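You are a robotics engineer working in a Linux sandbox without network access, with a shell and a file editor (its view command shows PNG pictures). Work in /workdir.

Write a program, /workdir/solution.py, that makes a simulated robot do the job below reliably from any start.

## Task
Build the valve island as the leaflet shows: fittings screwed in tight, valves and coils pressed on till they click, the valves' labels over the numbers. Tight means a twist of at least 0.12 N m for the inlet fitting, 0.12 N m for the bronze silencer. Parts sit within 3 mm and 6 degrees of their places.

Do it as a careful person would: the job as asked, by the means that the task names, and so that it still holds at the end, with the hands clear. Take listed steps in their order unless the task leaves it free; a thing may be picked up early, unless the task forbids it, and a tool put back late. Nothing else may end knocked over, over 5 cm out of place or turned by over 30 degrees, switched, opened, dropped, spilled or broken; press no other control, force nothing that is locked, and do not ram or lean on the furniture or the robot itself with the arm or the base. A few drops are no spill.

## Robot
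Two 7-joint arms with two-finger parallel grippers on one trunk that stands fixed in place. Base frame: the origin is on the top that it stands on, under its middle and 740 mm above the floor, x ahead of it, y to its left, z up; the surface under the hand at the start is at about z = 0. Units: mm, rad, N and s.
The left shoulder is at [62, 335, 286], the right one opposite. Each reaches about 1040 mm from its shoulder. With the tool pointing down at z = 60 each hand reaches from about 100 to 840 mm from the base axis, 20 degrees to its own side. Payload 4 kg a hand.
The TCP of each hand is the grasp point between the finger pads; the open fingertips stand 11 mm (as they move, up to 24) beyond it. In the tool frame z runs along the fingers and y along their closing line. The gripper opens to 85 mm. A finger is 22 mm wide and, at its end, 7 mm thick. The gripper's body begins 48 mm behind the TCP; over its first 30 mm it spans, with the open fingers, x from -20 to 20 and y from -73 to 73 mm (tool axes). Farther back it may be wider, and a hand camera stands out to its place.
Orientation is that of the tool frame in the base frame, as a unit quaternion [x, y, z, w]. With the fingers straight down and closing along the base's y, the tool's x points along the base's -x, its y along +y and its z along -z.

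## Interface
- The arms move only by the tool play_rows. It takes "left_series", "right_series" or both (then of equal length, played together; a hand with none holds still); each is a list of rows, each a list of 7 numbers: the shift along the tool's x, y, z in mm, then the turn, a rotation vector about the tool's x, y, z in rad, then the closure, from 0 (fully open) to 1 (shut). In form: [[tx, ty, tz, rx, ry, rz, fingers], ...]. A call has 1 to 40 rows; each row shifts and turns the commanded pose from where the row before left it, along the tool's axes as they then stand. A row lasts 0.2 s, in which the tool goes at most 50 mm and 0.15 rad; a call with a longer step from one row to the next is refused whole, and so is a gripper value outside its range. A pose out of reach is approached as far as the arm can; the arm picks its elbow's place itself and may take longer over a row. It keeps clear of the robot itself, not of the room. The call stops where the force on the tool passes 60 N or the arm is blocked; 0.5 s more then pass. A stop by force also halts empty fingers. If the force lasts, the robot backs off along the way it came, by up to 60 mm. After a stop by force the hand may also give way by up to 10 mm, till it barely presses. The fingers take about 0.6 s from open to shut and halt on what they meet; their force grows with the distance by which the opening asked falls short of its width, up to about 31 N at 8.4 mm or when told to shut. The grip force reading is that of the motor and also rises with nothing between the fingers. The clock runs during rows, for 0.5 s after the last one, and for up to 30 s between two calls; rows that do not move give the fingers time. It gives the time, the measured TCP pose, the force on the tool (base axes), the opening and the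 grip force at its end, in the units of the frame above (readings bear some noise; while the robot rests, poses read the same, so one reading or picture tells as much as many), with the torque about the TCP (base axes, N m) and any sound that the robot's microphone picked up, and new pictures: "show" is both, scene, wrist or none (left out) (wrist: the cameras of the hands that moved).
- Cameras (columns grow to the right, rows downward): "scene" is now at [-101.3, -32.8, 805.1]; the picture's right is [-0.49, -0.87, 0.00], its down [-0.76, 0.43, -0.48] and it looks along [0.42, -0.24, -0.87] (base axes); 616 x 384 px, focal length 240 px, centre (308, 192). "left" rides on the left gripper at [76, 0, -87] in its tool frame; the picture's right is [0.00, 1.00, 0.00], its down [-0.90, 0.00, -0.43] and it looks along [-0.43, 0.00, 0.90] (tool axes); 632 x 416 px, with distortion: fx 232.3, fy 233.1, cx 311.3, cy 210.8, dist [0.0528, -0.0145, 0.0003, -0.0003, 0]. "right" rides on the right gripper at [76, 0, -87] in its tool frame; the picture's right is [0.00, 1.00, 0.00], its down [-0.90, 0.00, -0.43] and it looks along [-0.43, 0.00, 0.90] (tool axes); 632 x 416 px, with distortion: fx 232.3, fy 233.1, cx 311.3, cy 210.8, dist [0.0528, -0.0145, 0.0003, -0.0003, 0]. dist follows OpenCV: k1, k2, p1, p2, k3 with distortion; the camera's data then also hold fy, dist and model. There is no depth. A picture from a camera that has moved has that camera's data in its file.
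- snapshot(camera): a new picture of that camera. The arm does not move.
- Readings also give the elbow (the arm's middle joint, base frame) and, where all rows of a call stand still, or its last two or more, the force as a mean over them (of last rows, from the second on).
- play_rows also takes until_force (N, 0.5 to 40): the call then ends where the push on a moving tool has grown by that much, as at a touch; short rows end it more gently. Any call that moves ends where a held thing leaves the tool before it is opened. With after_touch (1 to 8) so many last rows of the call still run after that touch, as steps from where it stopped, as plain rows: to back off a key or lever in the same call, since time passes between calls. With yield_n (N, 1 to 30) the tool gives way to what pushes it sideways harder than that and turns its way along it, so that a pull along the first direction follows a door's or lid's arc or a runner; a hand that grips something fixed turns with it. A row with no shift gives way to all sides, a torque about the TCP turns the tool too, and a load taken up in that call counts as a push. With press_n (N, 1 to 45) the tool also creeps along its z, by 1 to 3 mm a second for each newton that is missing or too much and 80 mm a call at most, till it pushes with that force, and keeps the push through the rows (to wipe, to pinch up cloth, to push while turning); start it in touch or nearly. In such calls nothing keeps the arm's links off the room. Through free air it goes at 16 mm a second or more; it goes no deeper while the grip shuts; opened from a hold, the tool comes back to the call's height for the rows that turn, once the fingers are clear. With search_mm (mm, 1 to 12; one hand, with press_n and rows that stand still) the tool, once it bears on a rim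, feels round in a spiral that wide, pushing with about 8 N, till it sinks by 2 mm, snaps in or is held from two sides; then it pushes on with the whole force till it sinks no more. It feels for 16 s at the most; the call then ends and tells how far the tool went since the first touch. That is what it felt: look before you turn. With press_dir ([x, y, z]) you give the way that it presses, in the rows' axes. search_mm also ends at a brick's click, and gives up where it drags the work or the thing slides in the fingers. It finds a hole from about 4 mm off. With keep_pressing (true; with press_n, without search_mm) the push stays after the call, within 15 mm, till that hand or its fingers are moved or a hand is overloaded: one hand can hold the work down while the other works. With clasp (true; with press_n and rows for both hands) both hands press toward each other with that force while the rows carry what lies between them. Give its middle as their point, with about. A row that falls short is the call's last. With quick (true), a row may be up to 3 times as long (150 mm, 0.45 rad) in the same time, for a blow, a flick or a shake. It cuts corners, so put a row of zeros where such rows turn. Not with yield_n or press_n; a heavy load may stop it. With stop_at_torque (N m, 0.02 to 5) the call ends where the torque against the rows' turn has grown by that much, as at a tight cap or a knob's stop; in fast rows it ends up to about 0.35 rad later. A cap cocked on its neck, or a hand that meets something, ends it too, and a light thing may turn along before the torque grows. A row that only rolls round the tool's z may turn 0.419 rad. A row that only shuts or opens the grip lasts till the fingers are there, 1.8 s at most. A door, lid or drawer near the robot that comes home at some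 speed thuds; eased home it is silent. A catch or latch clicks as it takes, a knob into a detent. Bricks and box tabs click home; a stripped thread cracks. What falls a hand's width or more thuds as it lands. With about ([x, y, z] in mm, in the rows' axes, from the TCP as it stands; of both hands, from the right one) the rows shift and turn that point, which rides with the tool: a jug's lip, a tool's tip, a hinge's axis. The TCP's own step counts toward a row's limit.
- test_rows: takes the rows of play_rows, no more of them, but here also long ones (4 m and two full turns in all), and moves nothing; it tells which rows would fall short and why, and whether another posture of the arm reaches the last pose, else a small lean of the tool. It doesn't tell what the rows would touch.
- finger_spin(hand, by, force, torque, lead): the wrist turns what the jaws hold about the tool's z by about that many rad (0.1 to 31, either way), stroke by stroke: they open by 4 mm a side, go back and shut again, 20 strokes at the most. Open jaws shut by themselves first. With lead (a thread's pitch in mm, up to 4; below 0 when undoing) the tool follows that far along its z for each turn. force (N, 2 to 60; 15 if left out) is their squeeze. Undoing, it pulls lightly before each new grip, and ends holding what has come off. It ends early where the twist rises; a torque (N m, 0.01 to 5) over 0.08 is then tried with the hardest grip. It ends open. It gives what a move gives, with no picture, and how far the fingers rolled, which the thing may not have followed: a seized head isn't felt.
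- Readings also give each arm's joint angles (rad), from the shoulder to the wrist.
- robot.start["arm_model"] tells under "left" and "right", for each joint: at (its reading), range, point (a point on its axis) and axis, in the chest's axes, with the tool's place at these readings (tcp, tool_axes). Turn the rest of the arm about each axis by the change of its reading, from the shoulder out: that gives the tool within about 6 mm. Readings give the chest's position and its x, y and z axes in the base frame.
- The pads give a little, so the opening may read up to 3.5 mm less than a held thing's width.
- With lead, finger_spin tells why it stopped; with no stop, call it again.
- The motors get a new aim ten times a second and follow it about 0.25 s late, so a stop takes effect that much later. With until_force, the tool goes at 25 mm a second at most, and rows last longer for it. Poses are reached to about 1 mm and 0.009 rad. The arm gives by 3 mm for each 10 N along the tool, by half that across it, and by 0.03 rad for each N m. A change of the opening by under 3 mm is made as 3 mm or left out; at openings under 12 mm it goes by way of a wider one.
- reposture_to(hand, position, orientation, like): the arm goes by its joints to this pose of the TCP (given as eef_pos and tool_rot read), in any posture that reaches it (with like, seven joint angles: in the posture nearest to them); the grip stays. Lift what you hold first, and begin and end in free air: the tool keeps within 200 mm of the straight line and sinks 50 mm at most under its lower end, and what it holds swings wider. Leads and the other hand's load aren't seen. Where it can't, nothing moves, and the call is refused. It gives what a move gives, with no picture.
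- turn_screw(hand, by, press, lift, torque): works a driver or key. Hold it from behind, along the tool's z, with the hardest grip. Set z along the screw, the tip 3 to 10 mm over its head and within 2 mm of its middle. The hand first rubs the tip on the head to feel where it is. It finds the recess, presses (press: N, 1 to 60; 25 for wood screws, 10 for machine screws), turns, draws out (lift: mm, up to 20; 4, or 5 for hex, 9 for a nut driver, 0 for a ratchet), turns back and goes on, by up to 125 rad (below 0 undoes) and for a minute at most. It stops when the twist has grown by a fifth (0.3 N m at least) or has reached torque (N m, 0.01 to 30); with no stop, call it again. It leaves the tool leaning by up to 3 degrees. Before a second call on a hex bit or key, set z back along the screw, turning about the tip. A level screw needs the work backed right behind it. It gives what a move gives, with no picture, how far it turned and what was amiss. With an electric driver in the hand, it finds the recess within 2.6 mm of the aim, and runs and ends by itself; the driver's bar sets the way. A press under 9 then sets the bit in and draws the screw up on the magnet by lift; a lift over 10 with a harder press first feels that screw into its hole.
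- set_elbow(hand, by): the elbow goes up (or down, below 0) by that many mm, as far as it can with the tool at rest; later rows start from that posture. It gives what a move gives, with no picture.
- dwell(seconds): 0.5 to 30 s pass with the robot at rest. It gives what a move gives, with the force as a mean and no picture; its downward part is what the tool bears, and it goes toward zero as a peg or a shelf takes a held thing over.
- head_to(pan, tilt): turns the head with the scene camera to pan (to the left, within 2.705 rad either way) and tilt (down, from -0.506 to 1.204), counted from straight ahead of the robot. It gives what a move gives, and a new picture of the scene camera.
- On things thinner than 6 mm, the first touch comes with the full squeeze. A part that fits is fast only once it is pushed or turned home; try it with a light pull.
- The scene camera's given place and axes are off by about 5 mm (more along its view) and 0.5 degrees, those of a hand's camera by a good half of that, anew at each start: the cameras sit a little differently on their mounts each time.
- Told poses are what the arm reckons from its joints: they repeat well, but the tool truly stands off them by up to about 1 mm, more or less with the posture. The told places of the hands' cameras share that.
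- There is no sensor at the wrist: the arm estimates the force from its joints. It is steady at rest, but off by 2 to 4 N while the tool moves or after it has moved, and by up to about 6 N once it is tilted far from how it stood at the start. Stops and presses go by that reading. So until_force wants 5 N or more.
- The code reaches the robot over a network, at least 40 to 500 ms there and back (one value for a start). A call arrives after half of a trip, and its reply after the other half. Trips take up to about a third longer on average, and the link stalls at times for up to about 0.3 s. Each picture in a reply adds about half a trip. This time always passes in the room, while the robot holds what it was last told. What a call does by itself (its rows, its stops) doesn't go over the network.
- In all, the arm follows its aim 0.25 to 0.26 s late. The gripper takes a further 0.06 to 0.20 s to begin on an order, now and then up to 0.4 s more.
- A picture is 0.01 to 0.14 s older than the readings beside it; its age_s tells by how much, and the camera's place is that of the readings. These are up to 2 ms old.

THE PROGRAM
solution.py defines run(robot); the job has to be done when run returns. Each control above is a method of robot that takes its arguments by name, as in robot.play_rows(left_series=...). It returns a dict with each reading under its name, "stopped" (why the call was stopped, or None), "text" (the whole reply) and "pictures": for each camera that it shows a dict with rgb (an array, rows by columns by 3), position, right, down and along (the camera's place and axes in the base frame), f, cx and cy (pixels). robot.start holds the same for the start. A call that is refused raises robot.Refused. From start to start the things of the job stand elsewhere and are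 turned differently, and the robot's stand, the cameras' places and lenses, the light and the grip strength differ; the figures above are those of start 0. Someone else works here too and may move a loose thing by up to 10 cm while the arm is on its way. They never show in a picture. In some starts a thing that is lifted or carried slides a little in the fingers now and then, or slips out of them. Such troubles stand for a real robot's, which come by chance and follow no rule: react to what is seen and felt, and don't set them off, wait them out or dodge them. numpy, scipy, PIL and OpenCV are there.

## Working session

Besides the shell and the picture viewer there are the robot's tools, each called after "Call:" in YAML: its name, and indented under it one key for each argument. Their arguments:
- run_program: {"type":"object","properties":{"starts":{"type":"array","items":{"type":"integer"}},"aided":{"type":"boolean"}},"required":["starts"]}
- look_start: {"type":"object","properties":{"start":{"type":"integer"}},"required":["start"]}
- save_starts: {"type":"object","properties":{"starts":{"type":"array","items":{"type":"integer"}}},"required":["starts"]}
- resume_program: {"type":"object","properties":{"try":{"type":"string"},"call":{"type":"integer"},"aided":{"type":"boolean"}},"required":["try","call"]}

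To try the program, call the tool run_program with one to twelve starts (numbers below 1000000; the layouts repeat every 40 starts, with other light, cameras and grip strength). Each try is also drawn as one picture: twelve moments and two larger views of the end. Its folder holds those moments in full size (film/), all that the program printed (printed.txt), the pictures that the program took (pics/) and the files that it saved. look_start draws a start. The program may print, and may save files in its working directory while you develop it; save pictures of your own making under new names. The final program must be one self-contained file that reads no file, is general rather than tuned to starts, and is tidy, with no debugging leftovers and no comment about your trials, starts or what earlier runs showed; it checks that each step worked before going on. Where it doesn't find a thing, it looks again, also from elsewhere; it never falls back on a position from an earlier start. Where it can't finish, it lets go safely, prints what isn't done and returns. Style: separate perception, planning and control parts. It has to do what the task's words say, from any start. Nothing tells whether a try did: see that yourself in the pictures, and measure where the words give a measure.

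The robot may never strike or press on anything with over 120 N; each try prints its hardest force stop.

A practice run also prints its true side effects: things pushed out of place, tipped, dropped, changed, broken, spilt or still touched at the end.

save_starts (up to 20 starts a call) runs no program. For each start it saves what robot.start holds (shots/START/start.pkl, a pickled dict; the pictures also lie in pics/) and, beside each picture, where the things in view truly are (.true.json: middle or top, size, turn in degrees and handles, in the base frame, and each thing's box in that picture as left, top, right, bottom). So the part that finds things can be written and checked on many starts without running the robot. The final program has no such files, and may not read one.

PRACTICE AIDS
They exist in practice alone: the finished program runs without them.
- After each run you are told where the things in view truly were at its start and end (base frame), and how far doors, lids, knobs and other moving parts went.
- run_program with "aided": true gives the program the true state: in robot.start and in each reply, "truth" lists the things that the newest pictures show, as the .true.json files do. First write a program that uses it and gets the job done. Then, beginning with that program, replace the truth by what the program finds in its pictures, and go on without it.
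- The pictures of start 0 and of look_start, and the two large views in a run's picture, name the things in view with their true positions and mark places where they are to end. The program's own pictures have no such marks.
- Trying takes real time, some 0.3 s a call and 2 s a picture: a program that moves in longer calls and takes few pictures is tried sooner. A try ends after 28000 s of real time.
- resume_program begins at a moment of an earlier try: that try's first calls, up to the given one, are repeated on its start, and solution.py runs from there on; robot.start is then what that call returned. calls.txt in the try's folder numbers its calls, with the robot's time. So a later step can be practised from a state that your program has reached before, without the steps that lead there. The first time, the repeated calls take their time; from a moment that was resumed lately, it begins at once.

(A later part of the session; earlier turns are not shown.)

Call:
run_program:
  starts: [9032,9033,9035,9037,9038,9003,9012,9013,9030,9031,9034,9006]
  aided: false

```text
start 9032: the program ran to its end; ended at 1745 s after 763 calls; force stops 0; side effects: none; picture: runs/044_start9032/film.png
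truly, at the start (base frame, mm): red valve middle [247.0, 398.0, 10.0], turned -173.0 degrees; white valve middle [467.0, 476.0, 10.0], turned 85.0 degrees; blue valve middle [365.0, 181.0, 10.0], turned -70.0 degrees; green valve middle [278.0, 607.0, 10.0], turned 20.0 degrees; orange valve middle [374.0, 400.0, 10.0], turned -17.0 degrees; solenoid coil middle [433.0, 24.0, 11.0], turned -119.0 degrees; solenoid coil middle [440.0, 209.0, 11.0], turned -135.0 degrees; solenoid coil middle [376.0, -51.0, 11.0], turned 91.0 degrees; solenoid coil middle [332.0, -48.0, 11.0], turned -132.0 degrees; solenoid coil middle [448.0, -251.0, 11.0], turned 91.0 degrees; solenoid coil middle [150.0, -137.0, 11.0], turned 109.0 degrees; solenoid coil middle [218.0, -68.0, 11.0], turned 65.0 degrees; solenoid coil middle [203.0, 30.0, 11.0], turned 30.0 degrees; solenoid coil middle [171.0, 179.0, 11.0], turned 111.0 degrees; inlet fitting middle [373.0, 57.0, 12.0], turned -68.0 degrees; bronze silencer middle [126.0, 42.0, 11.0], turned 160.0 degrees
truly, at the end (base frame, mm): red valve middle [265.0, 265.0, 54.0], turned -90.0 degrees; white valve middle [265.0, 227.0, 54.0], turned -90.0 degrees; blue valve middle [265.0, 189.0, 54.0], turned -90.0 degrees; yellow valve middle [265.0, 151.0, 54.0], turned -90.0 degrees; green valve middle [265.0, 113.0, 54.0], turned -90.0 degrees; orange valve middle [265.0, 75.0, 54.0], turned -90.0 degrees; solenoid coil middle [292.0, 189.0, 67.0], turned -120.0 degrees; solenoid coil middle [238.0, 265.0, 67.0], turned -106.0 degrees; solenoid coil middle [292.0, 113.0, 67.0], turned 93.0 degrees; solenoid coil middle [238.0, 189.0, 67.0], turned -132.0 degrees; solenoid coil middle [238.0, 75.0, 67.0], turned 121.0 degrees;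 solenoid coil middle [292.0, 75.0, 67.0], turned 169.0 degrees; solenoid coil middle [292.0, 151.0, 67.0], turned 124.0 degrees; solenoid coil middle [292.0, 265.0, 67.0], turned -179.0 degrees; solenoid coil middle [292.0, 227.0, 67.0], turned 50.0 degrees; inlet fitting middle [265.0, 313.0, 40.0], turned -42.0 degrees
The valve island is built.

start 9033: the program ran to its end; ended at 1716 s after 710 calls; force stops 0; side effects: none; picture: runs/044_start9033/film.png
truly, at the start (base frame, mm): red valve middle [71.0, 192.0, 10.0], turned 29.0 degrees; white valve middle [338.0, 329.0, 10.0], turned -74.0 degrees; blue valve middle [351.0, 182.0, 10.0], turned 98.0 degrees; yellow valve middle [474.0, 374.0, 10.0], turned 168.0 degrees; green valve middle [480.0, 506.0, 10.0], turned -18.0 degrees; orange valve middle [453.0, 219.0, 10.0], turned -42.0 degrees; solenoid coil middle [256.0, -107.0, 11.0], turned -178.0 degrees; solenoid coil middle [328.0, -90.0, 11.0], turned -117.0 degrees; solenoid coil middle [130.0, -251.0, 11.0], turned 103.0 degrees; solenoid coil middle [423.0, -261.0, 11.0], turned 143.0 degrees; solenoid coil middle [202.0, -143.0, 11.0], turned 82.0 degrees; solenoid coil middle [303.0, -168.0, 11.0], turned -39.0 degrees; solenoid coil middle [339.0, 93.0, 11.0], turned -29.0 degrees; solenoid coil middle [462.0, 4.0, 11.0], turned 85.0 degrees; solenoid coil middle [351.0, 30.0, 11.0], turned 144.0 degrees; inlet fitting middle [418.0, 27.0, 12.0], turned 115.0 degrees
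truly, at the end (base frame, mm): red valve middle [265.0, 265.0, 54.0], turned -90.0 degrees; white valve middle [265.0, 227.0, 54.0], turned -90.0 degrees; blue valve middle [265.0, 189.0, 54.0], turned -90.0 degrees; yellow valve middle [265.0, 151.0, 54.0], turned -90.0 degrees; green valve middle [265.0, 113.0, 54.0], turned -90.0 degrees; orange valve middle [265.0, 75.0, 54.0], turned -90.0 degrees; solenoid coil middle [238.0, 189.0, 67.0], turned -88.0 degrees; solenoid coil middle [292.0, 189.0, 67.0], turned -58.0 degrees; solenoid coil middle [238.0, 75.0, 67.0], turned 73.0 degrees; solenoid coil middle [292.0, 75.0, 67.0], turned 83.0 degrees; solenoid coil middle [292.0, 151.0, 67.0], turned 142.0 degrees; solenoid coil middle [292.0, 113.0, 67.0], turned -39.0 degrees; solenoid coil middle [292.0, 265.0, 67.0], turned -60.0 degrees; solenoid coil middle [292.0, 227.0, 67.0], turned 175.0 degrees; solenoid coil middle [238.0, 265.0, 67.0], turned 175.0 degrees; inlet fitting middle [265.0, 313.0, 40.0], turned -62.0 degrees
The valve island is built.

start 9035: the program ran to its end; ended at 2065 s after 804 calls; force stops 0; side effects: none; picture: runs/044_start9035/film.png
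truly, at the start (base frame, mm): red valve middle [446.0, -11.0, 10.0], turned 169.0 degrees; white valve middle [230.0, 157.0, 10.0], turned 167.0 degrees; blue valve middle [130.0, -57.0, 10.0], turned -32.0 degrees; yellow valve middle [409.0, 123.0, 10.0], turned -151.0 degrees; green valve middle [135.0, 91.0, 10.0], turned -90.0 degrees; orange valve middle [234.0, 246.0, 10.0], turned 44.0 degrees; solenoid coil middle [244.0, -333.0, 11.0], turned -178.0 degrees; solenoid coil middle [373.0, -104.0, 11.0], turned -31.0 degrees; solenoid coil middle [72.0, -248.0, 11.0], turned -49.0 degrees; solenoid coil middle [163.0, -199.0, 11.0], turned 18.0 degrees; solenoid coil middle [153.0, -348.0, 11.0], turned -88.0 degrees; solenoid coil middle [351.0, -444.0, 11.0], turned -164.0 degrees; solenoid coil middle [406.0, -211.0, 11.0], turned 165.0 degrees; solenoid coil middle [474.0, -411.0, 11.0], turned -122.0 degrees; inlet fitting middle [383.0, -512.0, 12.0], turned -163.0 degrees; bronze silencer middle [426.0, -575.0, 11.0], turned -130.0 degrees
truly, at the end (base frame, mm): red valve middle [265.0, -35.0, 54.0], turned -90.0 degrees; white valve middle [265.0, -73.0, 54.0], turned -90.0 degrees; blue valve middle [265.0, -111.0, 54.0], turned -90.0 degrees; yellow valve middle [265.0, -149.0, 54.0], turned -90.0 degrees; green valve middle [265.0, -187.0, 54.0], turned -90.0 degrees; orange valve middle [265.0, -225.0, 54.0], turned -90.0 degrees; solenoid coil middle [292.0, -35.0, 67.0], turned -178.0 degrees; solenoid coil middle [238.0, -225.0, 67.0], turned 61.0 degrees; solenoid coil middle [238.0, -35.0, 67.0], turned 0.0 degrees; solenoid coil middle [238.0, -111.0, 67.0], turned -49.0 degrees; solenoid coil middle [292.0, -73.0, 67.0], turned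 79.0 degrees; solenoid coil middle [292.0, -148.0, 67.0], turned -58.0 degrees; solenoid coil middle [292.0, -187.0, 67.0], turned 167.0 degrees; solenoid coil middle [292.0, -111.0, 67.0], turned 167.0 degrees; solenoid coil middle [292.0, -225.0, 67.0], turned -122.0 degrees; inlet fitting middle [265.0, 13.0, 40.0], turned 20.0 degrees
The valve island is built.

start 9037: the program ran to its end; ended at 1796 s after 744 calls; force stops 0; side effects: none; picture: runs/044_start9037/film.png
truly, at the start (base frame, mm): red valve middle [90.0, 109.0, 10.0], turned -93.0 degrees; white valve middle [310.0, 352.0, 10.0], turned 107.0 degrees; blue valve middle [319.0, 196.0, 10.0], turned 168.0 degrees; yellow valve middle [332.0, 71.0, 10.0], turned -33.0 degrees; green valve middle [188.0, 250.0, 10.0], turned 145.0 degrees; orange valve middle [462.0, 385.0, 10.0], turned 147.0 degrees; solenoid coil middle [383.0, -101.0, 11.0], turned 113.0 degrees; solenoid coil middle [99.0, -223.0, 11.0], turned -154.0 degrees; solenoid coil middle [333.0, -158.0, 11.0], turned -128.0 degrees; solenoid coil middle [276.0, -145.0, 11.0], turned -10.0 degrees; solenoid coil middle [274.0, -63.0, 11.0], turned 29.0 degrees; solenoid coil middle [239.0, -196.0, 11.0], turned -173.0 degrees; solenoid coil middle [146.0, -111.0, 11.0], turned 112.0 degrees; solenoid coil middle [203.0, -284.0, 11.0], turned 127.0 degrees; solenoid coil middle [26.0, -208.0, 11.0], turned -53.0 degrees; inlet fitting middle [506.0, -398.0, 12.0], turned 4.0 degrees
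truly, at the end (base frame, mm): red valve middle [215.0, 115.0, 54.0], turned -90.0 degrees; white valve middle [215.0, 77.0, 54.0], turned -90.0 degrees; blue valve middle [215.0, 39.0, 54.0], turned -90.0 degrees; yellow valve middle [215.0, 1.0, 54.0], turned -90.0 degrees; green valve middle [215.0, -37.0, 54.0], turned -90.0 degrees; orange valve middle [215.0, -75.0, 54.0], turned -90.0 degrees; solenoid coil middle [242.0, 39.0, 67.0], turned 114.0 degrees; solenoid coil middle [242.0, -37.0, 67.0], turned -34.0 degrees; solenoid coil middle [188.0, 39.0, 67.0], turned -158.0 degrees; solenoid coil middle [242.0, 77.0, 67.0], turned -40.0 degrees; solenoid coil middle [242.0, 115.0, 67.0], turned -31.0 degrees; solenoid coil middle [242.0, 1.0, 67.0], turned -143.0 degrees; solenoid coil middle [188.0, 115.0, 67.0], turned -159.0 degrees; solenoid coil middle [242.0, -75.0, 67.0], turned 128.0 degrees; solenoid coil middle [188.0, -75.0, 67.0], turned -53.0 degrees; inlet fitting middle [215.0, 163.0, 40.0], turned -173.0 degrees
The valve island is built.

start 9038: the program ran to its end; ended at 1935 s after 770 calls; force stops 0; side effects: none; picture: runs/044_start9038/film.png
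truly, at the start (base frame, mm): red valve middle [284.0, 351.0, 10.0], turned 69.0 degrees; white valve middle [155.0, 267.0, 10.0], turned 80.0 degrees; blue valve middle [338.0, 217.0, 10.0], turned -43.0 degrees; yellow valve middle [190.0, 452.0, 10.0], turned 172.0 degrees; green valve middle [454.0, 400.0, 10.0], turned 133.0 degrees; orange valve middle [455.0, 199.0, 10.0], turned -82.0 degrees; solenoid coil middle [324.0, 31.0, 11.0], turned -22.0 degrees; solenoid coil middle [67.0, -237.0, 11.0], turned 23.0 degrees; solenoid coil middle [352.0, -221.0, 11.0], turned -144.0 degrees; solenoid coil middle [362.0, -312.0, 11.0], turned 155.0 degrees; solenoid coil middle [310.0, -195.0, 11.0], turned -83.0 degrees; solenoid coil middle [335.0, -268.0, 11.0], turned -111.0 degrees; solenoid coil middle [469.0, -17.0, 11.0], turned -98.0 degrees; solenoid coil middle [259.0, -204.0, 11.0], turned 139.0 degrees; solenoid coil middle [116.0, -48.0, 11.0], turned 112.0 degrees; inlet fitting middle [391.0, 5.0, 12.0], turned 140.0 degrees
truly, at the end (base frame, mm): red valve middle [265.0, 165.0, 54.0], turned -90.0 degrees; white valve middle [265.0, 127.0, 54.0], turned -90.0 degrees; blue valve middle [265.0, 89.0, 54.0], turned -90.0 degrees; yellow valve middle [265.0, 51.0, 54.0], turned -90.0 degrees; green valve middle [265.0, 13.0, 54.0], turned -90.0 degrees; orange valve middle [265.0, -25.0, 54.0], turned -90.0 degrees; solenoid coil middle [292.0, 165.0, 67.0], turned -23.0 degrees; solenoid coil middle [238.0, -25.0, 67.0], turned -69.0 degrees; solenoid coil middle [292.0, 51.0, 67.0], turned -117.0 degrees; solenoid coil middle [292.0, -25.0, 67.0], turned -176.0 degrees; solenoid coil middle [292.0, 90.0, 67.0], turned -21.0 degrees; solenoid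 coil middle [292.0, 14.0, 67.0], turned -82.0 degrees; solenoid coil middle [238.0, 165.0, 67.0], turned -36.0 degrees; solenoid coil middle [238.0, 89.0, 67.0], turned 139.0 degrees; solenoid coil middle [292.0, 127.0, 67.0], turned 172.0 degrees; inlet fitting middle [265.0, 213.0, 40.0], turned 153.0 degrees
The valve island is built.

start 9003: the program ran to its end; ended at 1686 s after 709 calls; force stops 0; side effects: none; picture: runs/044_start9003/film.png
truly, at the start (base frame, mm): red valve middle [170.0, 275.0, 10.0], turned -142.0 degrees; white valve middle [444.0, 177.0, 10.0], turned -142.0 degrees; blue valve middle [355.0, 438.0, 10.0], turned 133.0 degrees; yellow valve middle [260.0, 289.0, 10.0], turned 109.0 degrees; green valve middle [448.0, 311.0, 10.0], turned -140.0 degrees; orange valve middle [229.0, 396.0, 10.0], turned 103.0 degrees; solenoid coil middle [455.0, -41.0, 11.0], turned -129.0 degrees; solenoid coil middle [580.0, -183.0, 11.0], turned -111.0 degrees; solenoid coil middle [382.0, -112.0, 11.0], turned 68.0 degrees; solenoid coil middle [421.0, 47.0, 11.0], turned -172.0 degrees; solenoid coil middle [210.0, -249.0, 11.0], turned -119.0 degrees; solenoid coil middle [181.0, 43.0, 11.0], turned -74.0 degrees; solenoid coil middle [355.0, 192.0, 11.0], turned -132.0 degrees; solenoid coil middle [116.0, 13.0, 11.0], turned 64.0 degrees; solenoid coil middle [337.0, -1.0, 11.0], turned -99.0 degrees; inlet fitting middle [192.0, -159.0, 12.0], turned 143.0 degrees
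truly, at the end (base frame, mm): red valve middle [265.0, 165.0, 54.0], turned -90.0 degrees; white valve middle [265.0, 127.0, 54.0], turned -90.0 degrees; blue valve middle [265.0, 89.0, 54.0], turned -90.0 degrees; yellow valve middle [265.0, 51.0, 54.0], turned -90.0 degrees; green valve middle [265.0, 13.0, 54.0], turned -90.0 degrees; orange valve middle [265.0, -25.0, 54.0], turned -90.0 degrees; solenoid coil middle [292.0, 13.0, 67.0], turned -129.0 degrees; solenoid coil middle [238.0, -25.0, 67.0], turned -81.0 degrees; solenoid coil middle [292.0, 51.0, 67.0], turned 68.0 degrees; solenoid coil middle [292.0, 89.0, 67.0], turned -171.0 degrees; solenoid coil middle [292.0, -25.0, 67.0], turned -119.0 degrees; solenoid coil middle [292.0, 127.0, 67.0], turned -133.0 degrees; solenoid coil middle [238.0, 165.0, 67.0], turned -162.0 degrees; solenoid coil middle [238.0, 89.0, 67.0], turned 64.0 degrees; solenoid coil middle [292.0, 165.0, 67.0], turned -100.0 degrees; inlet fitting middle [265.0, 213.0, 40.0], turned 150.0 degrees
The valve island is built.

start 9012: the program ran to its end; ended at 1735 s after 752 calls; force stops 0; side effects: none; picture: runs/044_start9012/film.png
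truly, at the start (base frame, mm): red valve middle [168.0, 213.0, 10.0], turned -112.0 degrees; white valve middle [379.0, 85.0, 10.0], turned -11.0 degrees; blue valve middle [126.0, 41.0, 10.0], turned 2.0 degrees; yellow valve middle [431.0, -77.0, 10.0], turned -99.0 degrees; green valve middle [219.0, 71.0, 10.0], turned -160.0 degrees; orange valve middle [391.0, 189.0, 10.0], turned -160.0 degrees; solenoid coil middle [461.0, -183.0, 11.0], turned 122.0 degrees; solenoid coil middle [327.0, -46.0, 11.0], turned 65.0 degrees; solenoid coil middle [183.0, -55.0, 11.0], turned 113.0 degrees; solenoid coil middle [284.0, -492.0, 11.0], turned 106.0 degrees; solenoid coil middle [208.0, -297.0, 11.0], turned -92.0 degrees; solenoid coil middle [344.0, -444.0, 11.0], turned -76.0 degrees; solenoid coil middle [353.0, -183.0, 11.0], turned -23.0 degrees; solenoid coil middle [420.0, -229.0, 11.0], turned 89.0 degrees; solenoid coil middle [138.0, -220.0, 11.0], turned 30.0 degrees; inlet fitting middle [280.0, -374.0, 12.0], turned -58.0 degrees
truly, at the end (base frame, mm): red valve middle [265.0, -35.0, 54.0], turned -90.0 degrees; white valve middle [265.0, -73.0, 54.0], turned -90.0 degrees; blue valve middle [265.0, -111.0, 54.0], turned -90.0 degrees; yellow valve middle [265.0, -149.0, 54.0], turned -90.0 degrees; green valve middle [265.0, -187.0, 54.0], turned -90.0 degrees; orange valve middle [265.0, -225.0, 54.0], turned -90.0 degrees; solenoid coil middle [238.0, -111.0, 67.0], turned 58.0 degrees; solenoid coil middle [238.0, -35.0, 67.0], turned 70.0 degrees; solenoid coil middle [292.0, -73.0, 67.0], turned 80.0 degrees; solenoid coil middle [238.0, -225.0, 67.0], turned 106.0 degrees; solenoid coil middle [292.0, -187.0, 67.0], turned -62.0 degrees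; solenoid coil middle [292.0, -225.0, 67.0], turned -107.0 degrees; solenoid coil middle [292.0, -35.0, 67.0], turned 7.0 degrees; solenoid coil middle [292.0, -111.0, 67.0], turned 88.0 degrees; solenoid coil middle [292.0, -149.0, 67.0], turned 60.0 degrees; inlet fitting middle [265.0, 13.0, 40.0], turned -158.0 degrees
The valve island is built.

start 9013: the program ran to its end; ended at 1767 s after 775 calls; force stops 0; side effects: none; picture: runs/044_start9013/film.png
truly, at the start (base frame, mm): red valve middle [363.0, 184.0, 10.0], turned -178.0 degrees; white valve middle [431.0, 83.0, 10.0], turned -178.0 degrees; blue valve middle [398.0, 286.0, 10.0], turned -101.0 degrees; yellow valve middle [346.0, -10.0, 10.0], turned -25.0 degrees; green valve middle [102.0, 134.0, 10.0], turned 180.0 degrees; orange valve middle [190.0, 282.0, 10.0], turned -1.0 degrees; solenoid coil middle [432.0, 20.0, 11.0], turned 59.0 degrees; solenoid coil middle [518.0, -239.0, 11.0], turned -21.0 degrees; solenoid coil middle [331.0, -86.0, 11.0], turned 111.0 degrees; solenoid coil middle [192.0, -295.0, 11.0], turned -4.0 degrees; solenoid coil middle [125.0, -264.0, 11.0], turned -168.0 degrees; solenoid coil middle [306.0, -259.0, 11.0], turned 158.0 degrees; solenoid coil middle [427.0, -157.0, 11.0], turned -73.0 degrees; solenoid coil middle [395.0, -86.0, 11.0], turned 174.0 degrees; solenoid coil middle [161.0, -79.0, 11.0], turned -92.0 degrees; inlet fitting middle [364.0, -144.0, 12.0], turned 152.0 degrees
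truly, at the end (base frame, mm): red valve middle [265.0, 65.0, 54.0], turned -90.0 degrees; white valve middle [265.0, 27.0, 54.0], turned -90.0 degrees; blue valve middle [265.0, -11.0, 54.0], turned -90.0 degrees; yellow valve middle [265.0, -49.0, 54.0], turned -90.0 degrees; green valve middle [265.0, -87.0, 54.0], turned -90.0 degrees; orange valve middle [265.0, -125.0, 54.0], turned -90.0 degrees; solenoid coil middle [238.0, 65.0, 67.0], turned 89.0 degrees; solenoid coil middle [238.0, -125.0, 67.0], turned 9.0 degrees; solenoid coil middle [292.0, 65.0, 67.0], turned 110.0 degrees; solenoid coil middle [292.0, -87.0, 67.0], turned -4.0 degrees; solenoid coil middle [292.0, -125.0, 67.0], turned -138.0 degrees; solenoid coil middle [292.0, -49.0, 67.0], turned -172.0 degrees; solenoid coil middle [238.0, -11.0, 67.0], turned -104.0 degrees; solenoid coil middle [292.0, -11.0, 67.0], turned 174.0 degrees; solenoid coil middle [292.0, 27.0, 67.0], turned -92.0 degrees; inlet fitting middle [265.0, 113.0, 40.0], turned 89.0 degrees
The valve island is built.

start 9030: the program ran to its end; ended at 2013 s after 766 calls; force stops 0; side effects: none; picture: runs/044_start9030/film.png
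truly, at the start (base frame, mm): red valve middle [200.0, 424.0, 10.0], turned -145.0 degrees; white valve middle [320.0, 532.0, 10.0], turned -1.0 degrees; blue valve middle [391.0, 217.0, 10.0], turned 102.0 degrees; yellow valve middle [375.0, 320.0, 10.0], turned -147.0 degrees; green valve middle [171.0, 265.0, 10.0], turned 75.0 degrees; solenoid coil middle [606.0, -43.0, 11.0], turned -111.0 degrees; solenoid coil middle [111.0, 56.0, 11.0], turned 52.0 degrees; solenoid coil middle [273.0, -258.0, 11.0], turned 102.0 degrees; solenoid coil middle [335.0, -123.0, 11.0], turned 58.0 degrees; solenoid coil middle [169.0, 96.0, 11.0], turned 180.0 degrees; solenoid coil middle [427.0, 11.0, 11.0], turned 105.0 degrees; solenoid coil middle [272.0, -46.0, 11.0], turned 90.0 degrees; solenoid coil middle [349.0, 132.0, 11.0], turned 23.0 degrees; solenoid coil middle [98.0, -243.0, 11.0], turned 149.0 degrees; inlet fitting middle [469.0, -180.0, 12.0], turned 35.0 degrees; bronze silencer middle [351.0, 58.0, 11.0], turned 147.0 degrees
truly, at the end (base frame, mm): red valve middle [265.0, 265.0, 54.0], turned -90.0 degrees; white valve middle [265.0, 227.0, 54.0], turned -90.0 degrees; blue valve middle [265.0, 189.0, 54.0], turned -90.0 degrees; yellow valve middle [265.0, 151.0, 54.0], turned -90.0 degrees; green valve middle [265.0, 113.0, 54.0], turned -90.0 degrees; orange valve middle [265.0, 75.0, 54.0], turned -90.0 degrees; solenoid coil middle [292.0, 113.0, 67.0], turned -52.0 degrees; solenoid coil middle [292.0, 227.0, 67.0], turned 21.0 degrees; solenoid coil middle [292.0, 75.0, 67.0], turned 162.0 degrees; solenoid coil middle [292.0, 151.0, 67.0], turned 119.0 degrees; solenoid coil middle [292.0, 265.0, 67.0], turned -120.0 degrees; solenoid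 coil middle [292.0, 189.0, 67.0], turned 164.0 degrees; solenoid coil middle [238.0, 189.0, 67.0], turned 114.0 degrees; solenoid coil middle [238.0, 265.0, 67.0], turned 54.0 degrees; solenoid coil middle [238.0, 75.0, 67.0], turned 109.0 degrees; inlet fitting middle [265.0, 313.0, 40.0], turned 154.0 degrees
The valve island is built.

start 9031: the program ran to its end; ended at 1826 s after 737 calls; force stops 0; side effects: none; picture: runs/044_start9031/film.png
truly, at the start (base frame, mm): red valve middle [553.0, 315.0, 10.0], turned 123.0 degrees; white valve middle [405.0, 90.0, 10.0], turned 28.0 degrees; blue valve middle [174.0, 4.0, 10.0], turned 42.0 degrees; yellow valve middle [192.0, 146.0, 10.0], turned 65.0 degrees; green valve middle [443.0, 216.0, 10.0], turned -168.0 degrees; orange valve middle [248.0, 325.0, 10.0], turned -60.0 degrees; solenoid coil middle [390.0, -130.0, 11.0], turned 12.0 degrees; solenoid coil middle [212.0, -344.0, 11.0], turned 120.0 degrees; solenoid coil middle [275.0, -289.0, 11.0], turned 109.0 degrees; solenoid coil middle [374.0, -295.0, 11.0], turned 24.0 degrees; solenoid coil middle [141.0, -299.0, 11.0], turned 86.0 degrees; solenoid coil middle [516.0, -422.0, 11.0], turned -102.0 degrees; solenoid coil middle [376.0, -173.0, 11.0], turned 11.0 degrees; solenoid coil middle [133.0, -229.0, 11.0], turned -128.0 degrees; solenoid coil middle [325.0, -47.0, 11.0], turned 62.0 degrees; inlet fitting middle [395.0, 22.0, 12.0], turned -177.0 degrees
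truly, at the end (base frame, mm): red valve middle [265.0, 65.0, 54.0], turned -90.0 degrees; white valve middle [265.0, 27.0, 54.0], turned -90.0 degrees; blue valve middle [265.0, -11.0, 54.0], turned -90.0 degrees; yellow valve middle [265.0, -49.0, 54.0], turned -90.0 degrees; green valve middle [265.0, -87.0, 54.0], turned -90.0 degrees; orange valve middle [265.0, -125.0, 54.0], turned -90.0 degrees; solenoid coil middle [238.0, 65.0, 67.0], turned 67.0 degrees; solenoid coil middle [292.0, -125.0, 67.0], turned -180.0 degrees; solenoid coil middle [238.0, -11.0, 67.0], turned 168.0 degrees; solenoid coil middle [292.0, -87.0, 67.0], turned 24.0 degrees; solenoid coil middle [292.0, -49.0, 67.0], turned 116.0 degrees; solenoid coil middle [238.0, -125.0, 67.0], turned 18.0 degrees; solenoid coil middle [292.0, 27.0, 67.0], turned 41.0 degrees; solenoid coil middle [292.0, -11.0, 67.0], turned -68.0 degrees; solenoid coil middle [292.0, 65.0, 67.0], turned 63.0 degrees; inlet fitting middle [265.0, 113.0, 40.0], turned -151.0 degrees
The valve island is built.

start 9034: the program ran to its end; ended at 1737 s after 660 calls; force stops 0; side effects: none; picture: runs/044_start9034/film.png
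truly, at the start (base frame, mm): red valve middle [138.0, 246.0, 10.0], turned -41.0 degrees; white valve middle [332.0, 285.0, 10.0], turned -114.0 degrees; blue valve middle [357.0, -145.0, 10.0], turned -59.0 degrees; yellow valve middle [390.0, 4.0, 10.0], turned 73.0 degrees; green valve middle [407.0, 130.0, 10.0], turned -82.0 degrees; orange valve middle [458.0, 219.0, 10.0], turned -141.0 degrees; solenoid coil middle [190.0, -94.0, 11.0], turned 169.0 degrees; solenoid coil middle [384.0, -462.0, 11.0], turned -177.0 degrees; solenoid coil middle [305.0, -296.0, 11.0], turned 116.0 degrees; solenoid coil middle [170.0, -40.0, 11.0], turned 174.0 degrees; solenoid coil middle [438.0, -195.0, 11.0], turned 160.0 degrees; solenoid coil middle [309.0, -467.0, 11.0], turned 26.0 degrees; solenoid coil middle [200.0, -415.0, 11.0], turned -63.0 degrees; solenoid coil middle [490.0, -458.0, 11.0], turned 164.0 degrees; inlet fitting middle [435.0, -87.0, 12.0], turned -172.0 degrees; bronze silencer middle [608.0, -369.0, 11.0], turned -78.0 degrees
truly, at the end (base frame, mm): red valve middle [265.0, 65.0, 54.0], turned -90.0 degrees; white valve middle [265.0, 27.0, 54.0], turned -90.0 degrees; blue valve middle [265.0, -11.0, 54.0], turned -90.0 degrees; yellow valve middle [265.0, -49.0, 54.0], turned -90.0 degrees; green valve middle [265.0, -87.0, 54.0], turned -90.0 degrees; orange valve middle [265.0, -125.0, 54.0], turned -90.0 degrees; solenoid coil middle [292.0, 65.0, 67.0], turned -160.0 degrees; solenoid coil middle [292.0, -125.0, 67.0], turned -178.0 degrees; solenoid coil middle [292.0, -11.0, 67.0], turned 146.0 degrees; solenoid coil middle [238.0, 65.0, 67.0], turned -156.0 degrees; solenoid coil middle [292.0, 27.0, 67.0], turned -170.0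 degrees; solenoid coil middle [292.0, -49.0, 67.0], turned -52.0 degrees; solenoid coil middle [292.0, -86.0, 67.0], turned 85.0 degrees; solenoid coil middle [238.0, -11.0, 67.0], turned -88.0 degrees; solenoid coil middle [238.0, -125.0, 67.0], turned 136.0 degrees; inlet fitting middle [265.0, 113.0, 40.0], turned -31.0 degrees
The valve island is built.

start 9006: the program ran to its end; ended at 1621 s after 641 calls; force stops 0; side effects: none; picture: runs/044_start9006/film.png
truly, at the start (base frame, mm): red valve middle [199.0, 444.0, 10.0], turned -7.0 degrees; white valve middle [355.0, 475.0, 10.0], turned 88.0 degrees; blue valve middle [359.0, 161.0, 10.0], turned 156.0 degrees; yellow valve middle [426.0, 312.0, 10.0], turned -164.0 degrees; green valve middle [79.0, 146.0, 10.0], turned 100.0 degrees; orange valve middle [246.0, 311.0, 10.0], turned 50.0 degrees; solenoid coil middle [108.0, 18.0, 11.0], turned 160.0 degrees; solenoid coil middle [155.0, -309.0, 11.0], turned 79.0 degrees; solenoid coil middle [218.0, -130.0, 11.0], turned -150.0 degrees; solenoid coil middle [374.0, 58.0, 11.0], turned -27.0 degrees; solenoid coil middle [334.0, -104.0, 11.0], turned -7.0 degrees; solenoid coil middle [159.0, -11.0, 11.0], turned -66.0 degrees; solenoid coil middle [464.0, -355.0, 11.0], turned -141.0 degrees; solenoid coil middle [238.0, -216.0, 11.0], turned -83.0 degrees; solenoid coil middle [78.0, -78.0, 11.0], turned 18.0 degrees; inlet fitting middle [73.0, -180.0, 12.0], turned 6.0 degrees
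truly, at the end (base frame, mm): red valve middle [265.0, 165.0, 54.0], turned -90.0 degrees; white valve middle [265.0, 127.0, 54.0], turned -90.0 degrees; blue valve middle [265.0, 89.0, 54.0], turned -90.0 degrees; yellow valve middle [265.0, 51.0, 54.0], turned -90.0 degrees; green valve middle [265.0, 13.0, 54.0], turned -90.0 degrees; orange valve middle [265.0, -25.0, 54.0], turned -90.0 degrees; solenoid coil middle [292.0, 89.0, 67.0], turned 129.0 degrees; solenoid coil middle [292.0, -25.0, 67.0], turned 138.0 degrees; solenoid coil middle [238.0, 89.0, 67.0], turned -121.0 degrees; solenoid coil middle [238.0, 165.0, 67.0], turned 5.0 degrees; solenoid coil middle [292.0, 165.0, 67.0], turned -37.0 degrees; solenoid coil middle [292.0, 127.0, 67.0], turned -65.0 degrees; solenoid coil middle [238.0, -25.0, 67.0], turned -81.0 degrees; solenoid coil middle [292.0, 13.0, 67.0], turned -53.0 degrees; solenoid coil middle [292.0, 51.0, 67.0], turned 50.0 degrees; inlet fitting middle [265.0, 213.0, 40.0], turned -179.0 degrees
The valve island is built.
```

```bash
cd /workdir; for d in runs/044_*; do echo "$d $(grep -c '^TAKE' $d/log.txt) takes; drops $(grep -v '^>>' $d/log.txt | grep -c 'left the tool')"; grep ' fing ' $d/log.txt | grep 'torque asked' | sed -E 's/^ *[0-9]+ [0-9]+ fing ([lr]) (\[[^]]*\]).*(twist[^;,]*).*rolled.: ([-0-9.]+).*/  \1 \2 \3 \4/' | cut -c1-120;  grep '>> Setback' $d/log.txt | grep -v 'stopped' | cut -c12-75 | sort | uniq -c | sort -rn | head -8; done
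```

```text
runs/044_start9003 33 takes; drops 0
  r [264.9 213.3  58.9] twist at the wrist rose to the torque asked for {'fingers  11.449
  l [289.5 -73.1  58.2] twist at the wrist rose to the torque asked for {'fingers  6.859
  l [239.4 -72.3  58.7] twist at the wrist rose to the torque asked for {'fingers  10.088
      1  the fingers missed the blue valve
runs/044_start9006 30 takes; drops 0
  r [263.6 213.1  56.2] twist at the wrist rose to the torque asked for {'fingers  7.418
  r [290.2 -72.4  55.2] twist at the wrist rose to the torque asked for {'fingers  10.105
  r [239.7 -72.6  57.7] twist at the wrist rose to the torque asked for {'fingers  8.762
runs/044_start9012 36 takes; drops 4
  r [265.3  13.4  61.8] twist at the wrist rose to the torque asked for {'fingers  10.105
  l [ 290.6 -272.8   54.7] twist at the wrist rose to the torque asked for {'fingers  1.274
  l [ 240.9 -271.4   56.5] twist at the wrist rose to the torque asked for {'fingers  6.964
      1  the silencer wants another grasp
      1  the silencer is not tight yet
runs/044_start9013 36 takes; drops 4
  r [264.4 113.7  57.6] twist at the wrist rose to the torque asked for {'fingers  7.418
  r [ 290.2 -171.8   55.6] twist at the wrist rose to the torque asked for {'fingers  6.912
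  l [ 240.2 -173.3   56.3] twist at the wrist rose to the torque asked for {'fingers  6.964
      1  the fingers missed the inlet fitting
runs/044_start9030 37 takes; drops 4
  r [265.4 312.5  58.6] twist at the wrist rose to the torque asked for {'fingers  11.624
  r [290.   26.7  57.9] twist at the wrist rose to the torque asked for {'fingers  10.542
  r [240.8  26.7  58.1] twist at the wrist rose to the torque asked for {'fingers  10.28
      1  the inlet fitting wants another grasp
runs/044_start9031 38 takes; drops 0
  r [265.2 112.6  60.8] twist at the wrist rose to the torque asked for {'fingers  10.105
  r [ 290.6 -173.    58.9] twist at the wrist rose to the torque asked for {'fingers  8.762
  r [ 240.6 -173.3   57.9] twist at the wrist rose to the torque asked for {'fingers  10.647
      5  the silencer wants another grasp
      1  the silencer is not where it was
      1  the inlet fitting wants another grasp
runs/044_start9032 37 takes; drops 2
  r [265.1 313.9  56. ] twist at the wrist rose to the torque asked for {'fingers  8.308
  r [290.5  27.2  58.7] twist at the wrist rose to the torque asked for {'fingers  10.542
  r [240.8  27.7  58.1] twist at the wrist rose to the torque asked for {'fingers  10.996
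      1  the fingers missed the inlet fitting
      1  the coil wants another grasp
runs/044_start9033 34 takes; drops 0
  r [263.3 313.6  57.2] twist at the wrist rose to the torque asked for {'fingers  11.013
  r [289.6  27.5  57.9] twist at the wrist rose to the torque asked for {'fingers  10.559
  l [239.7  27.   56.9] twist at the wrist rose to the torque asked for {'fingers  6.667
      2  the red valve wants another grasp
      1  the fingers missed the red valve
runs/044_start9034 30 takes; drops 0
  r [265.  112.3  59.3] twist at the wrist rose to the torque asked for {'fingers  6.964
  r [ 290.2 -173.1   59. ] twist at the wrist rose to the torque asked for {'fingers  6.999
  l [ 240.1 -172.3   58.7] twist at the wrist rose to the torque asked for {'fingers  10.105
      1  the fingers missed the silencer
runs/044_start9035 38 takes; drops 4
  r [265.8  12.9  59.4] twist at the wrist rose to the torque asked for {'fingers  8.936
  r [ 290.6 -273.4   59.5] twist at the wrist rose to the torque asked for {'fingers  8.308
  l [ 240.8 -272.3   56. ] twist at the wrist rose to the torque asked for {'fingers  11.17
      2  the white valve wants another grasp
runs/044_start9037 33 takes; drops 0
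  r [214.2 162.8  56.7] twist at the wrist rose to the torque asked for {'fingers  11.432
  l [ 239.6 -122.8   56.7] twist at the wrist rose to the torque asked for {'fingers  6.859
  r [ 189.8 -123.5   57. ] twist at the wrist rose to the torque asked for {'fingers  10.542
      1  the coil wants another grasp
      1  the blue valve wants another grasp
runs/044_start9038 36 takes; drops 0
  r [265.  213.2  58. ] twist at the wrist rose to the torque asked for {'fingers  10.996
  r [289.7 -73.1  57.2] twist at the wrist rose to the torque asked for {'fingers  10.105
  l [239.6 -73.1  56.8] twist at the wrist rose to the torque asked for {'fingers  6.964
      1  the blue valve wants another grasp
```

View /workdir/runs/044_start9035/film.png

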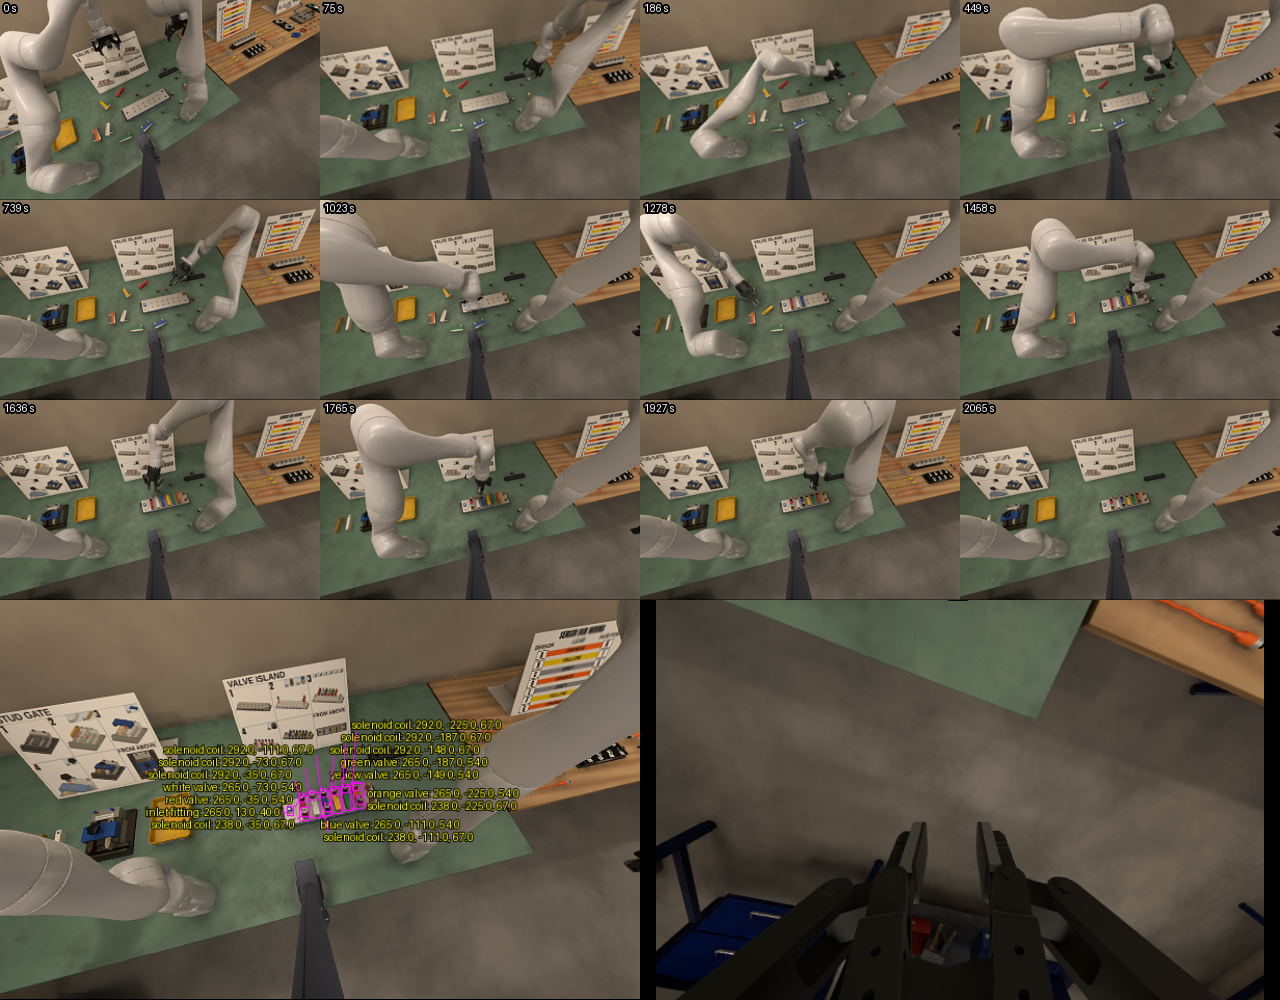

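```bash
cd /workdir && grep -n -B16 -A22 'not tight yet' runs/044_start9012/log.txt | cut -c1-230
```

```text
115-  101 331 repo r [ 291.2 -273.   121.7] w 22.8 F [1.4, 0.0, -0.6]
116-  102 view r [ 368.2 -271.   207.6] cpu 32
117-    in hand [-0.2 -0.1 -0.8] tip -0 paint 0.67 edge 0.35 share 0.98
118-    place off [-1.6  2.2  0. ]
119-PUT silencer [ 289.6 -270.8   22. ] z[0.0, 0.0, 1.0] x30 tool [ 289.8 -270.9   56.3] z[0.0, 0.0, -1.0] x0 silencer 1
120-  103 333 play r [ 289.4 -270.8  109.2] w 22.8 F [0.1, -0.3, 0.3]
121-  104 334 play r [ 289.4 -270.6   78.2] w 22.8 F [2.2, -0.5, -0.4]
122-  105 336 play r [ 290.2 -272.7   61.8] w 22.8 F [1.2, -3.2, 1.2] {'until_force': 7} stopped in row 7 (right hand): the force on the tool changed by as much as was asked; the commanded pose now lies on the row's lin
123-  106 337 play r [ 290.2 -272.7   61.7] w 22.8 F [0.6, -2.6, 1.4] {'until_force': 7} stopped in row 2 (right hand): the force on the tool changed by as much as was asked; the commanded pose now lies on the row's lin
124-  107 338 play r [ 289.8 -270.6   61.8] w 30.4 F [-0.2, 0.8, 0.6]
125-  108 338 play r [ 290.  -270.7   62.8] w 30.4 F [-0.4, 1.2, 0.5]
126-  109 400 fing r [ 290.7 -273.1   61.5] w 34.5 F [0.8, 1.1, 0.1] {'torque': 0.2} {'fingers rolled': 10.193, 'strokes': 7} -3.075
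127-  110 429 fing r [ 290.7 -273.1   61.5] w 22.3 F [0.9, 1.2, 0.3] {'torque': 0.2} the arm has no room for the strokes {'fingers rolled': 0.035, 'strokes': 5} -3.075
128-  111 431 play r [ 290.7 -273.1   61.4] w 30.4 F [0.9, 1.0, 0.2]
129-  112 432 play r [ 290.3 -272.9  126.6] w 30.4 F [0.7, 0.2, -0.1]
130-  113 view r [ 231.6 -222.4  212.2] cpu 33
131:>> Setback: the silencer is not tight yet
132-  114 view r [ 231.8 -222.4  212.2] cpu 34
133-TAKE silencer [ 293. -274.   22.] z[0.0, 0.0, 1.0] x131 left tool [ 293.  -274.    57.2] z[0.0, 0.0, -1.0] x180 w 23 16 -> seat [ 291.2 -273.    22. ] label inf cpu 309
134-  116 465 play l [-128.   600.9  359.9] w 38.9 F [1.4, 0.5, 0.1]
135-  117 470 repo r [ 245.  -538.6  189.8] w 30.4 F [2.1, 2.5, 1.0]
136-  118 476 repo r [-127.9 -600.9  360.3] w 30.4 F [1.7, 1.7, -0.1]
137-  119 480 repo l [367.9 629.4 371.5] w 38.9 F [-0.8, 1.1, -0.2]
138-  120 484 repo l [485.   29.7 359.8] w 38.9 F [0.6, 1.1, 1.7]
139-  121 486 repo l [ 292.6 -274.5  122.2] w 38.9 F [0.1, -0.2, 1.5]
140-  122 view l [ 217.8 -277.1  208.5] cpu 309
141-  123 488 play l [ 292.8 -272.4  105.1] w 38.9 F [0.4, 0.5, 0.5]
142-  124 490 play l [ 292.9 -272.1   56.3] w 38.9 F [0.3, -0.3, 1.7] {'until_force': 7}
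143-  125 492 play l [ 293.  -272.7   57.5] w 22.8 F [1.1, -2.2, 1.0]
144-  126 493 play l [ 293.  -272.8   57.5] w 22.8 F [1.0, -1.2, 1.0] {'until_force': 7} stopped in row 3 (left hand): the force on the tool changed by as much as was asked; the commanded pose now lies on the row's line
145-  127 494 play l [ 293.1 -272.7   57.5] w 30.4 F [0.2, -0.3, 1.1]
146-  128 494 play l [ 293.  -272.7   57.4] w 30.4 F [0.2, -0.3, 1.0]
147-  129 554 fing l [ 290.9 -273.    54.9] w 34.5 F [0.4, -0.4, 1.0] {'torque': 0.2} {'fingers rolled': 13.614, 'strokes': 5} 2.665
148-  130 577 fing l [ 290.6 -272.8   54.7] w 34.5 F [0.1, -0.2, 0.5] {'torque': 0.2} the twist at the wrist rose to the torque asked for {'fingers rolled': 1.274, 'strokes': 3} 1.124
149-  131 578 play l [ 290.6 -272.8   54.8] w 22.8 F [0.1, -0.2, 0.7]
150-  132 579 play l [ 290.8 -272.6   54.7] w 22.8 F [-1.3, -0.7, 1.7]
151-  133 581 play l [ 290.8 -272.6   54.6] w 30.4 F [-1.1, -0.9, 1.2]
152-  134 582 play l [ 289.2 -272.9  120.6] w 30.4 F [0.9, -1.1, 0.5]
153-  135 view l [ 222.9 -309.   206.3] cpu 310
```

```bash
cd /workdir && grep -E '^TAKE|^PUT|^>>|found|forget' runs/044_start9031/log.txt | sed -n 8,45p | cut -c1-230; ls runs/044_start9031/pics | tail -4; ls runs/044_start9031/pics | wc -l
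```

```text
TAKE inlet fitting [ 432.1 -372.8    4. ] z[0.0, 0.0, 1.0] x-121 right tool [ 432.1 -372.8   39.2] z[0.0, 0.0, -1.0] x-90 w 23 16 -> seat [266.3 113.6  22. ] label inf cpu 26
>> Setback: the inlet fitting wants another grasp
TAKE inlet fitting [ 431.6 -371.2    4. ] z[0.0, 0.0, 1.0] x-120 right tool [ 431.6 -372.4   39.7] z[0.0, 0.05, -1.0] x-90 w 23 16 -> seat [266.3 113.6  22. ] label inf cpu 28
PUT inlet fitting [264.7 113.7  22. ] z[0.0, 0.0, 1.0] x60 tool [265.9 112.9  56.9] z[-0.05, 0.03, -1.0] x-30 inlet fitting
>> The inlet fitting is fitted.
TAKE silencer [399.9 -60.6  13.9] z[-0.26, 0.96, -0.12] x-153 right tool [390.6 -25.7  25.5] z[0.2, -0.76, -0.62] x-75 w 23 16 -> upright [ 431.9 -373.2    4. ] label inf cpu 32
    forget silencer [394.3 -39.7  11.3]
    found [('silencer', 'l', [405.0, -87.0], 0.49)] doubted []
    forget silencer [394.3 -39.7  11.3]
>> Setback: the silencer is not where it was
    found [('silencer', 'l', [412.0, -118.0], 0.5)] doubted []
TAKE silencer [ 416.9 -138.9   13.9] z[-0.21, 0.97, -0.12] x-162 right tool [405.6 -87.4  28.4] z[0.17, -0.77, -0.62] x-78 w 17 7 -> upright [ 431.9 -373.2    4. ] label inf cpu 35
PUT silencer [ 430.6 -372.2    4. ] z[0.0, 0.0, 1.0] x120 tool [ 420.  -353.9   55. ] z[0.35, -0.61, -0.71] x120 None
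TAKE silencer [ 431.2 -373.2    4. ] z[0.0, 0.0, 1.0] x114 right tool [ 431.2 -373.2   39.2] z[0.0, 0.0, -1.0] x-90 w 23 16 -> seat [ 291.3 -172.4   22. ] label inf cpu 38
>> Setback: the silencer wants another grasp
TAKE silencer [ 431.4 -371.7    4. ] z[0.0, 0.0, 1.0] x113 right tool [ 431.4 -371.7   39.2] z[0.0, 0.0, -1.0] x-120 w 23 16 -> seat [ 291.3 -172.4   22. ] label inf cpu 39
PUT silencer [ 289.7 -171.    22. ] z[0.0, 0.0, 1.0] x120 tool [ 290.3 -170.8   56.4] z[0.0, 0.0, -1.0] x0 silencer 1
>> The silencer 1 is fitted.
TAKE silencer [ 307.  -230.5   13.9] z[-0.98, -0.16, -0.12] x-89 left tool [ 272.5 -236.3   28.2] z[0.12, 0.02, -0.99] x10 w 17 16 -> lying [ 324.9 -382.2   13.9] label inf cpu 43
PUT silencer [ 324.9 -382.2   13.9] z[-0.5, 0.86, -0.12] x120 tool [ 307.5 -351.9   28.1] z[0.06, -0.11, -0.99] x-60 None
TAKE silencer [ 325.7 -381.6   13.9] z[-0.51, 0.85, -0.12] x51 left tool [ 308.2 -352.1   27. ] z[0.34, -0.58, -0.74] x121 w 23 16 -> upright [ 431.9 -373.2    4. ] label inf cpu 46
  REFUSED left reposture_to was refused: it found no way there; nothing moved [310.9, -355.2, 92.2] [1.04, 0.92, -0.41, 1.55, 1.72, 0.4, 1.46] [417.0, -365.0, 141.0] [1.33, 0.97, -0.0, 1.32, 1.46, 0.64, -1.98]
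PUT silencer [ 430.2 -371.3    4. ] z[0.0, 0.0, 1.0] x148 tool [ 416.9 -362.6   35.9] z[0.69, -0.43, -0.57] x-32 None
TAKE silencer [ 431.  -372.5    4. ] z[0.0, 0.0, 1.0] x164 right tool [ 431.  -372.5   39.2] z[0.0, 0.0, -1.0] x-120 w 23 16 -> seat [ 241.3 -172.4   22. ] label inf cpu 49
>> Setback: the silencer wants another grasp
TAKE silencer [ 431.9 -372.3    4. ] z[0.0, 0.0, 1.0] x164 right tool [ 431.9 -372.3   39.2] z[0.0, 0.0, -1.0] x-90 w 23 16 -> seat [ 241.3 -172.4   22. ] label inf cpu 52
>> Setback: the silencer wants another grasp
TAKE silencer [ 431.1 -370.4    4. ] z[0.0, 0.0, 1.0] x-132 right tool [ 431.1 -370.4   39.2] z[0.0, 0.0, -1.0] x180 w 23 16 -> seat [ 241.3 -172.4   22. ] label inf cpu 53
    found [('silencer', 'u', [432.0, -373.0], 0.26)] doubted []
>> Setback: the silencer wants another grasp
TAKE silencer [ 431.8 -373.1    4. ] z[0.0, 0.0, 1.0] x103 right tool [ 431.8 -383.7   39.4] z[0.0, 0.5, -0.87] x-90 w 23 16 -> upright [ 355. -235.    0.] label inf cpu 56
PUT silencer [ 429.7 -372.4    4. ] z[0.0, 0.0, 1.0] x-1 tool [ 429.8 -382.2   38. ] z[0.01, 0.5, -0.87] x-91 None
TAKE silencer [ 430.5 -372.6    4. ] z[0.0, 0.0, 1.0] x103 right tool [ 430.5 -372.6   39.2] z[0.0, 0.0, -1.0] x-150 w 23 16 -> seat [ 241.3 -172.4   22. ] label inf cpu 59
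>> Setback: the silencer wants another grasp
TAKE silencer [ 431.1 -371.9    4. ] z[0.0, 0.0, 1.0] x105 right tool [ 431.1 -371.9   39.2] z[0.0, 0.0, -1.0] x180 w 23 16 -> seat [ 241.3 -172.4   22. ] label inf cpu 60
PUT silencer [ 241.1 -172.2   22. ] z[0.0, 0.0, 1.0] x60 tool [ 241.7 -171.9   59.2] z[-0.0, -0.0, -1.0] x-120 silencer 2
>> The silencer 2 is fitted.
TAKE red valve [576.8 310.2  10. ] z[-0.98, 0.19, 0.0] x-101 right tool [520.2 294.7  27.1] z[0.69, -0.13, -0.71] x-11 w 9 16 -> upright [325. 225.   0.] label 0.0 cpu 63
757_right.json
757_right.png
766_right.json
766_right.png
320
```

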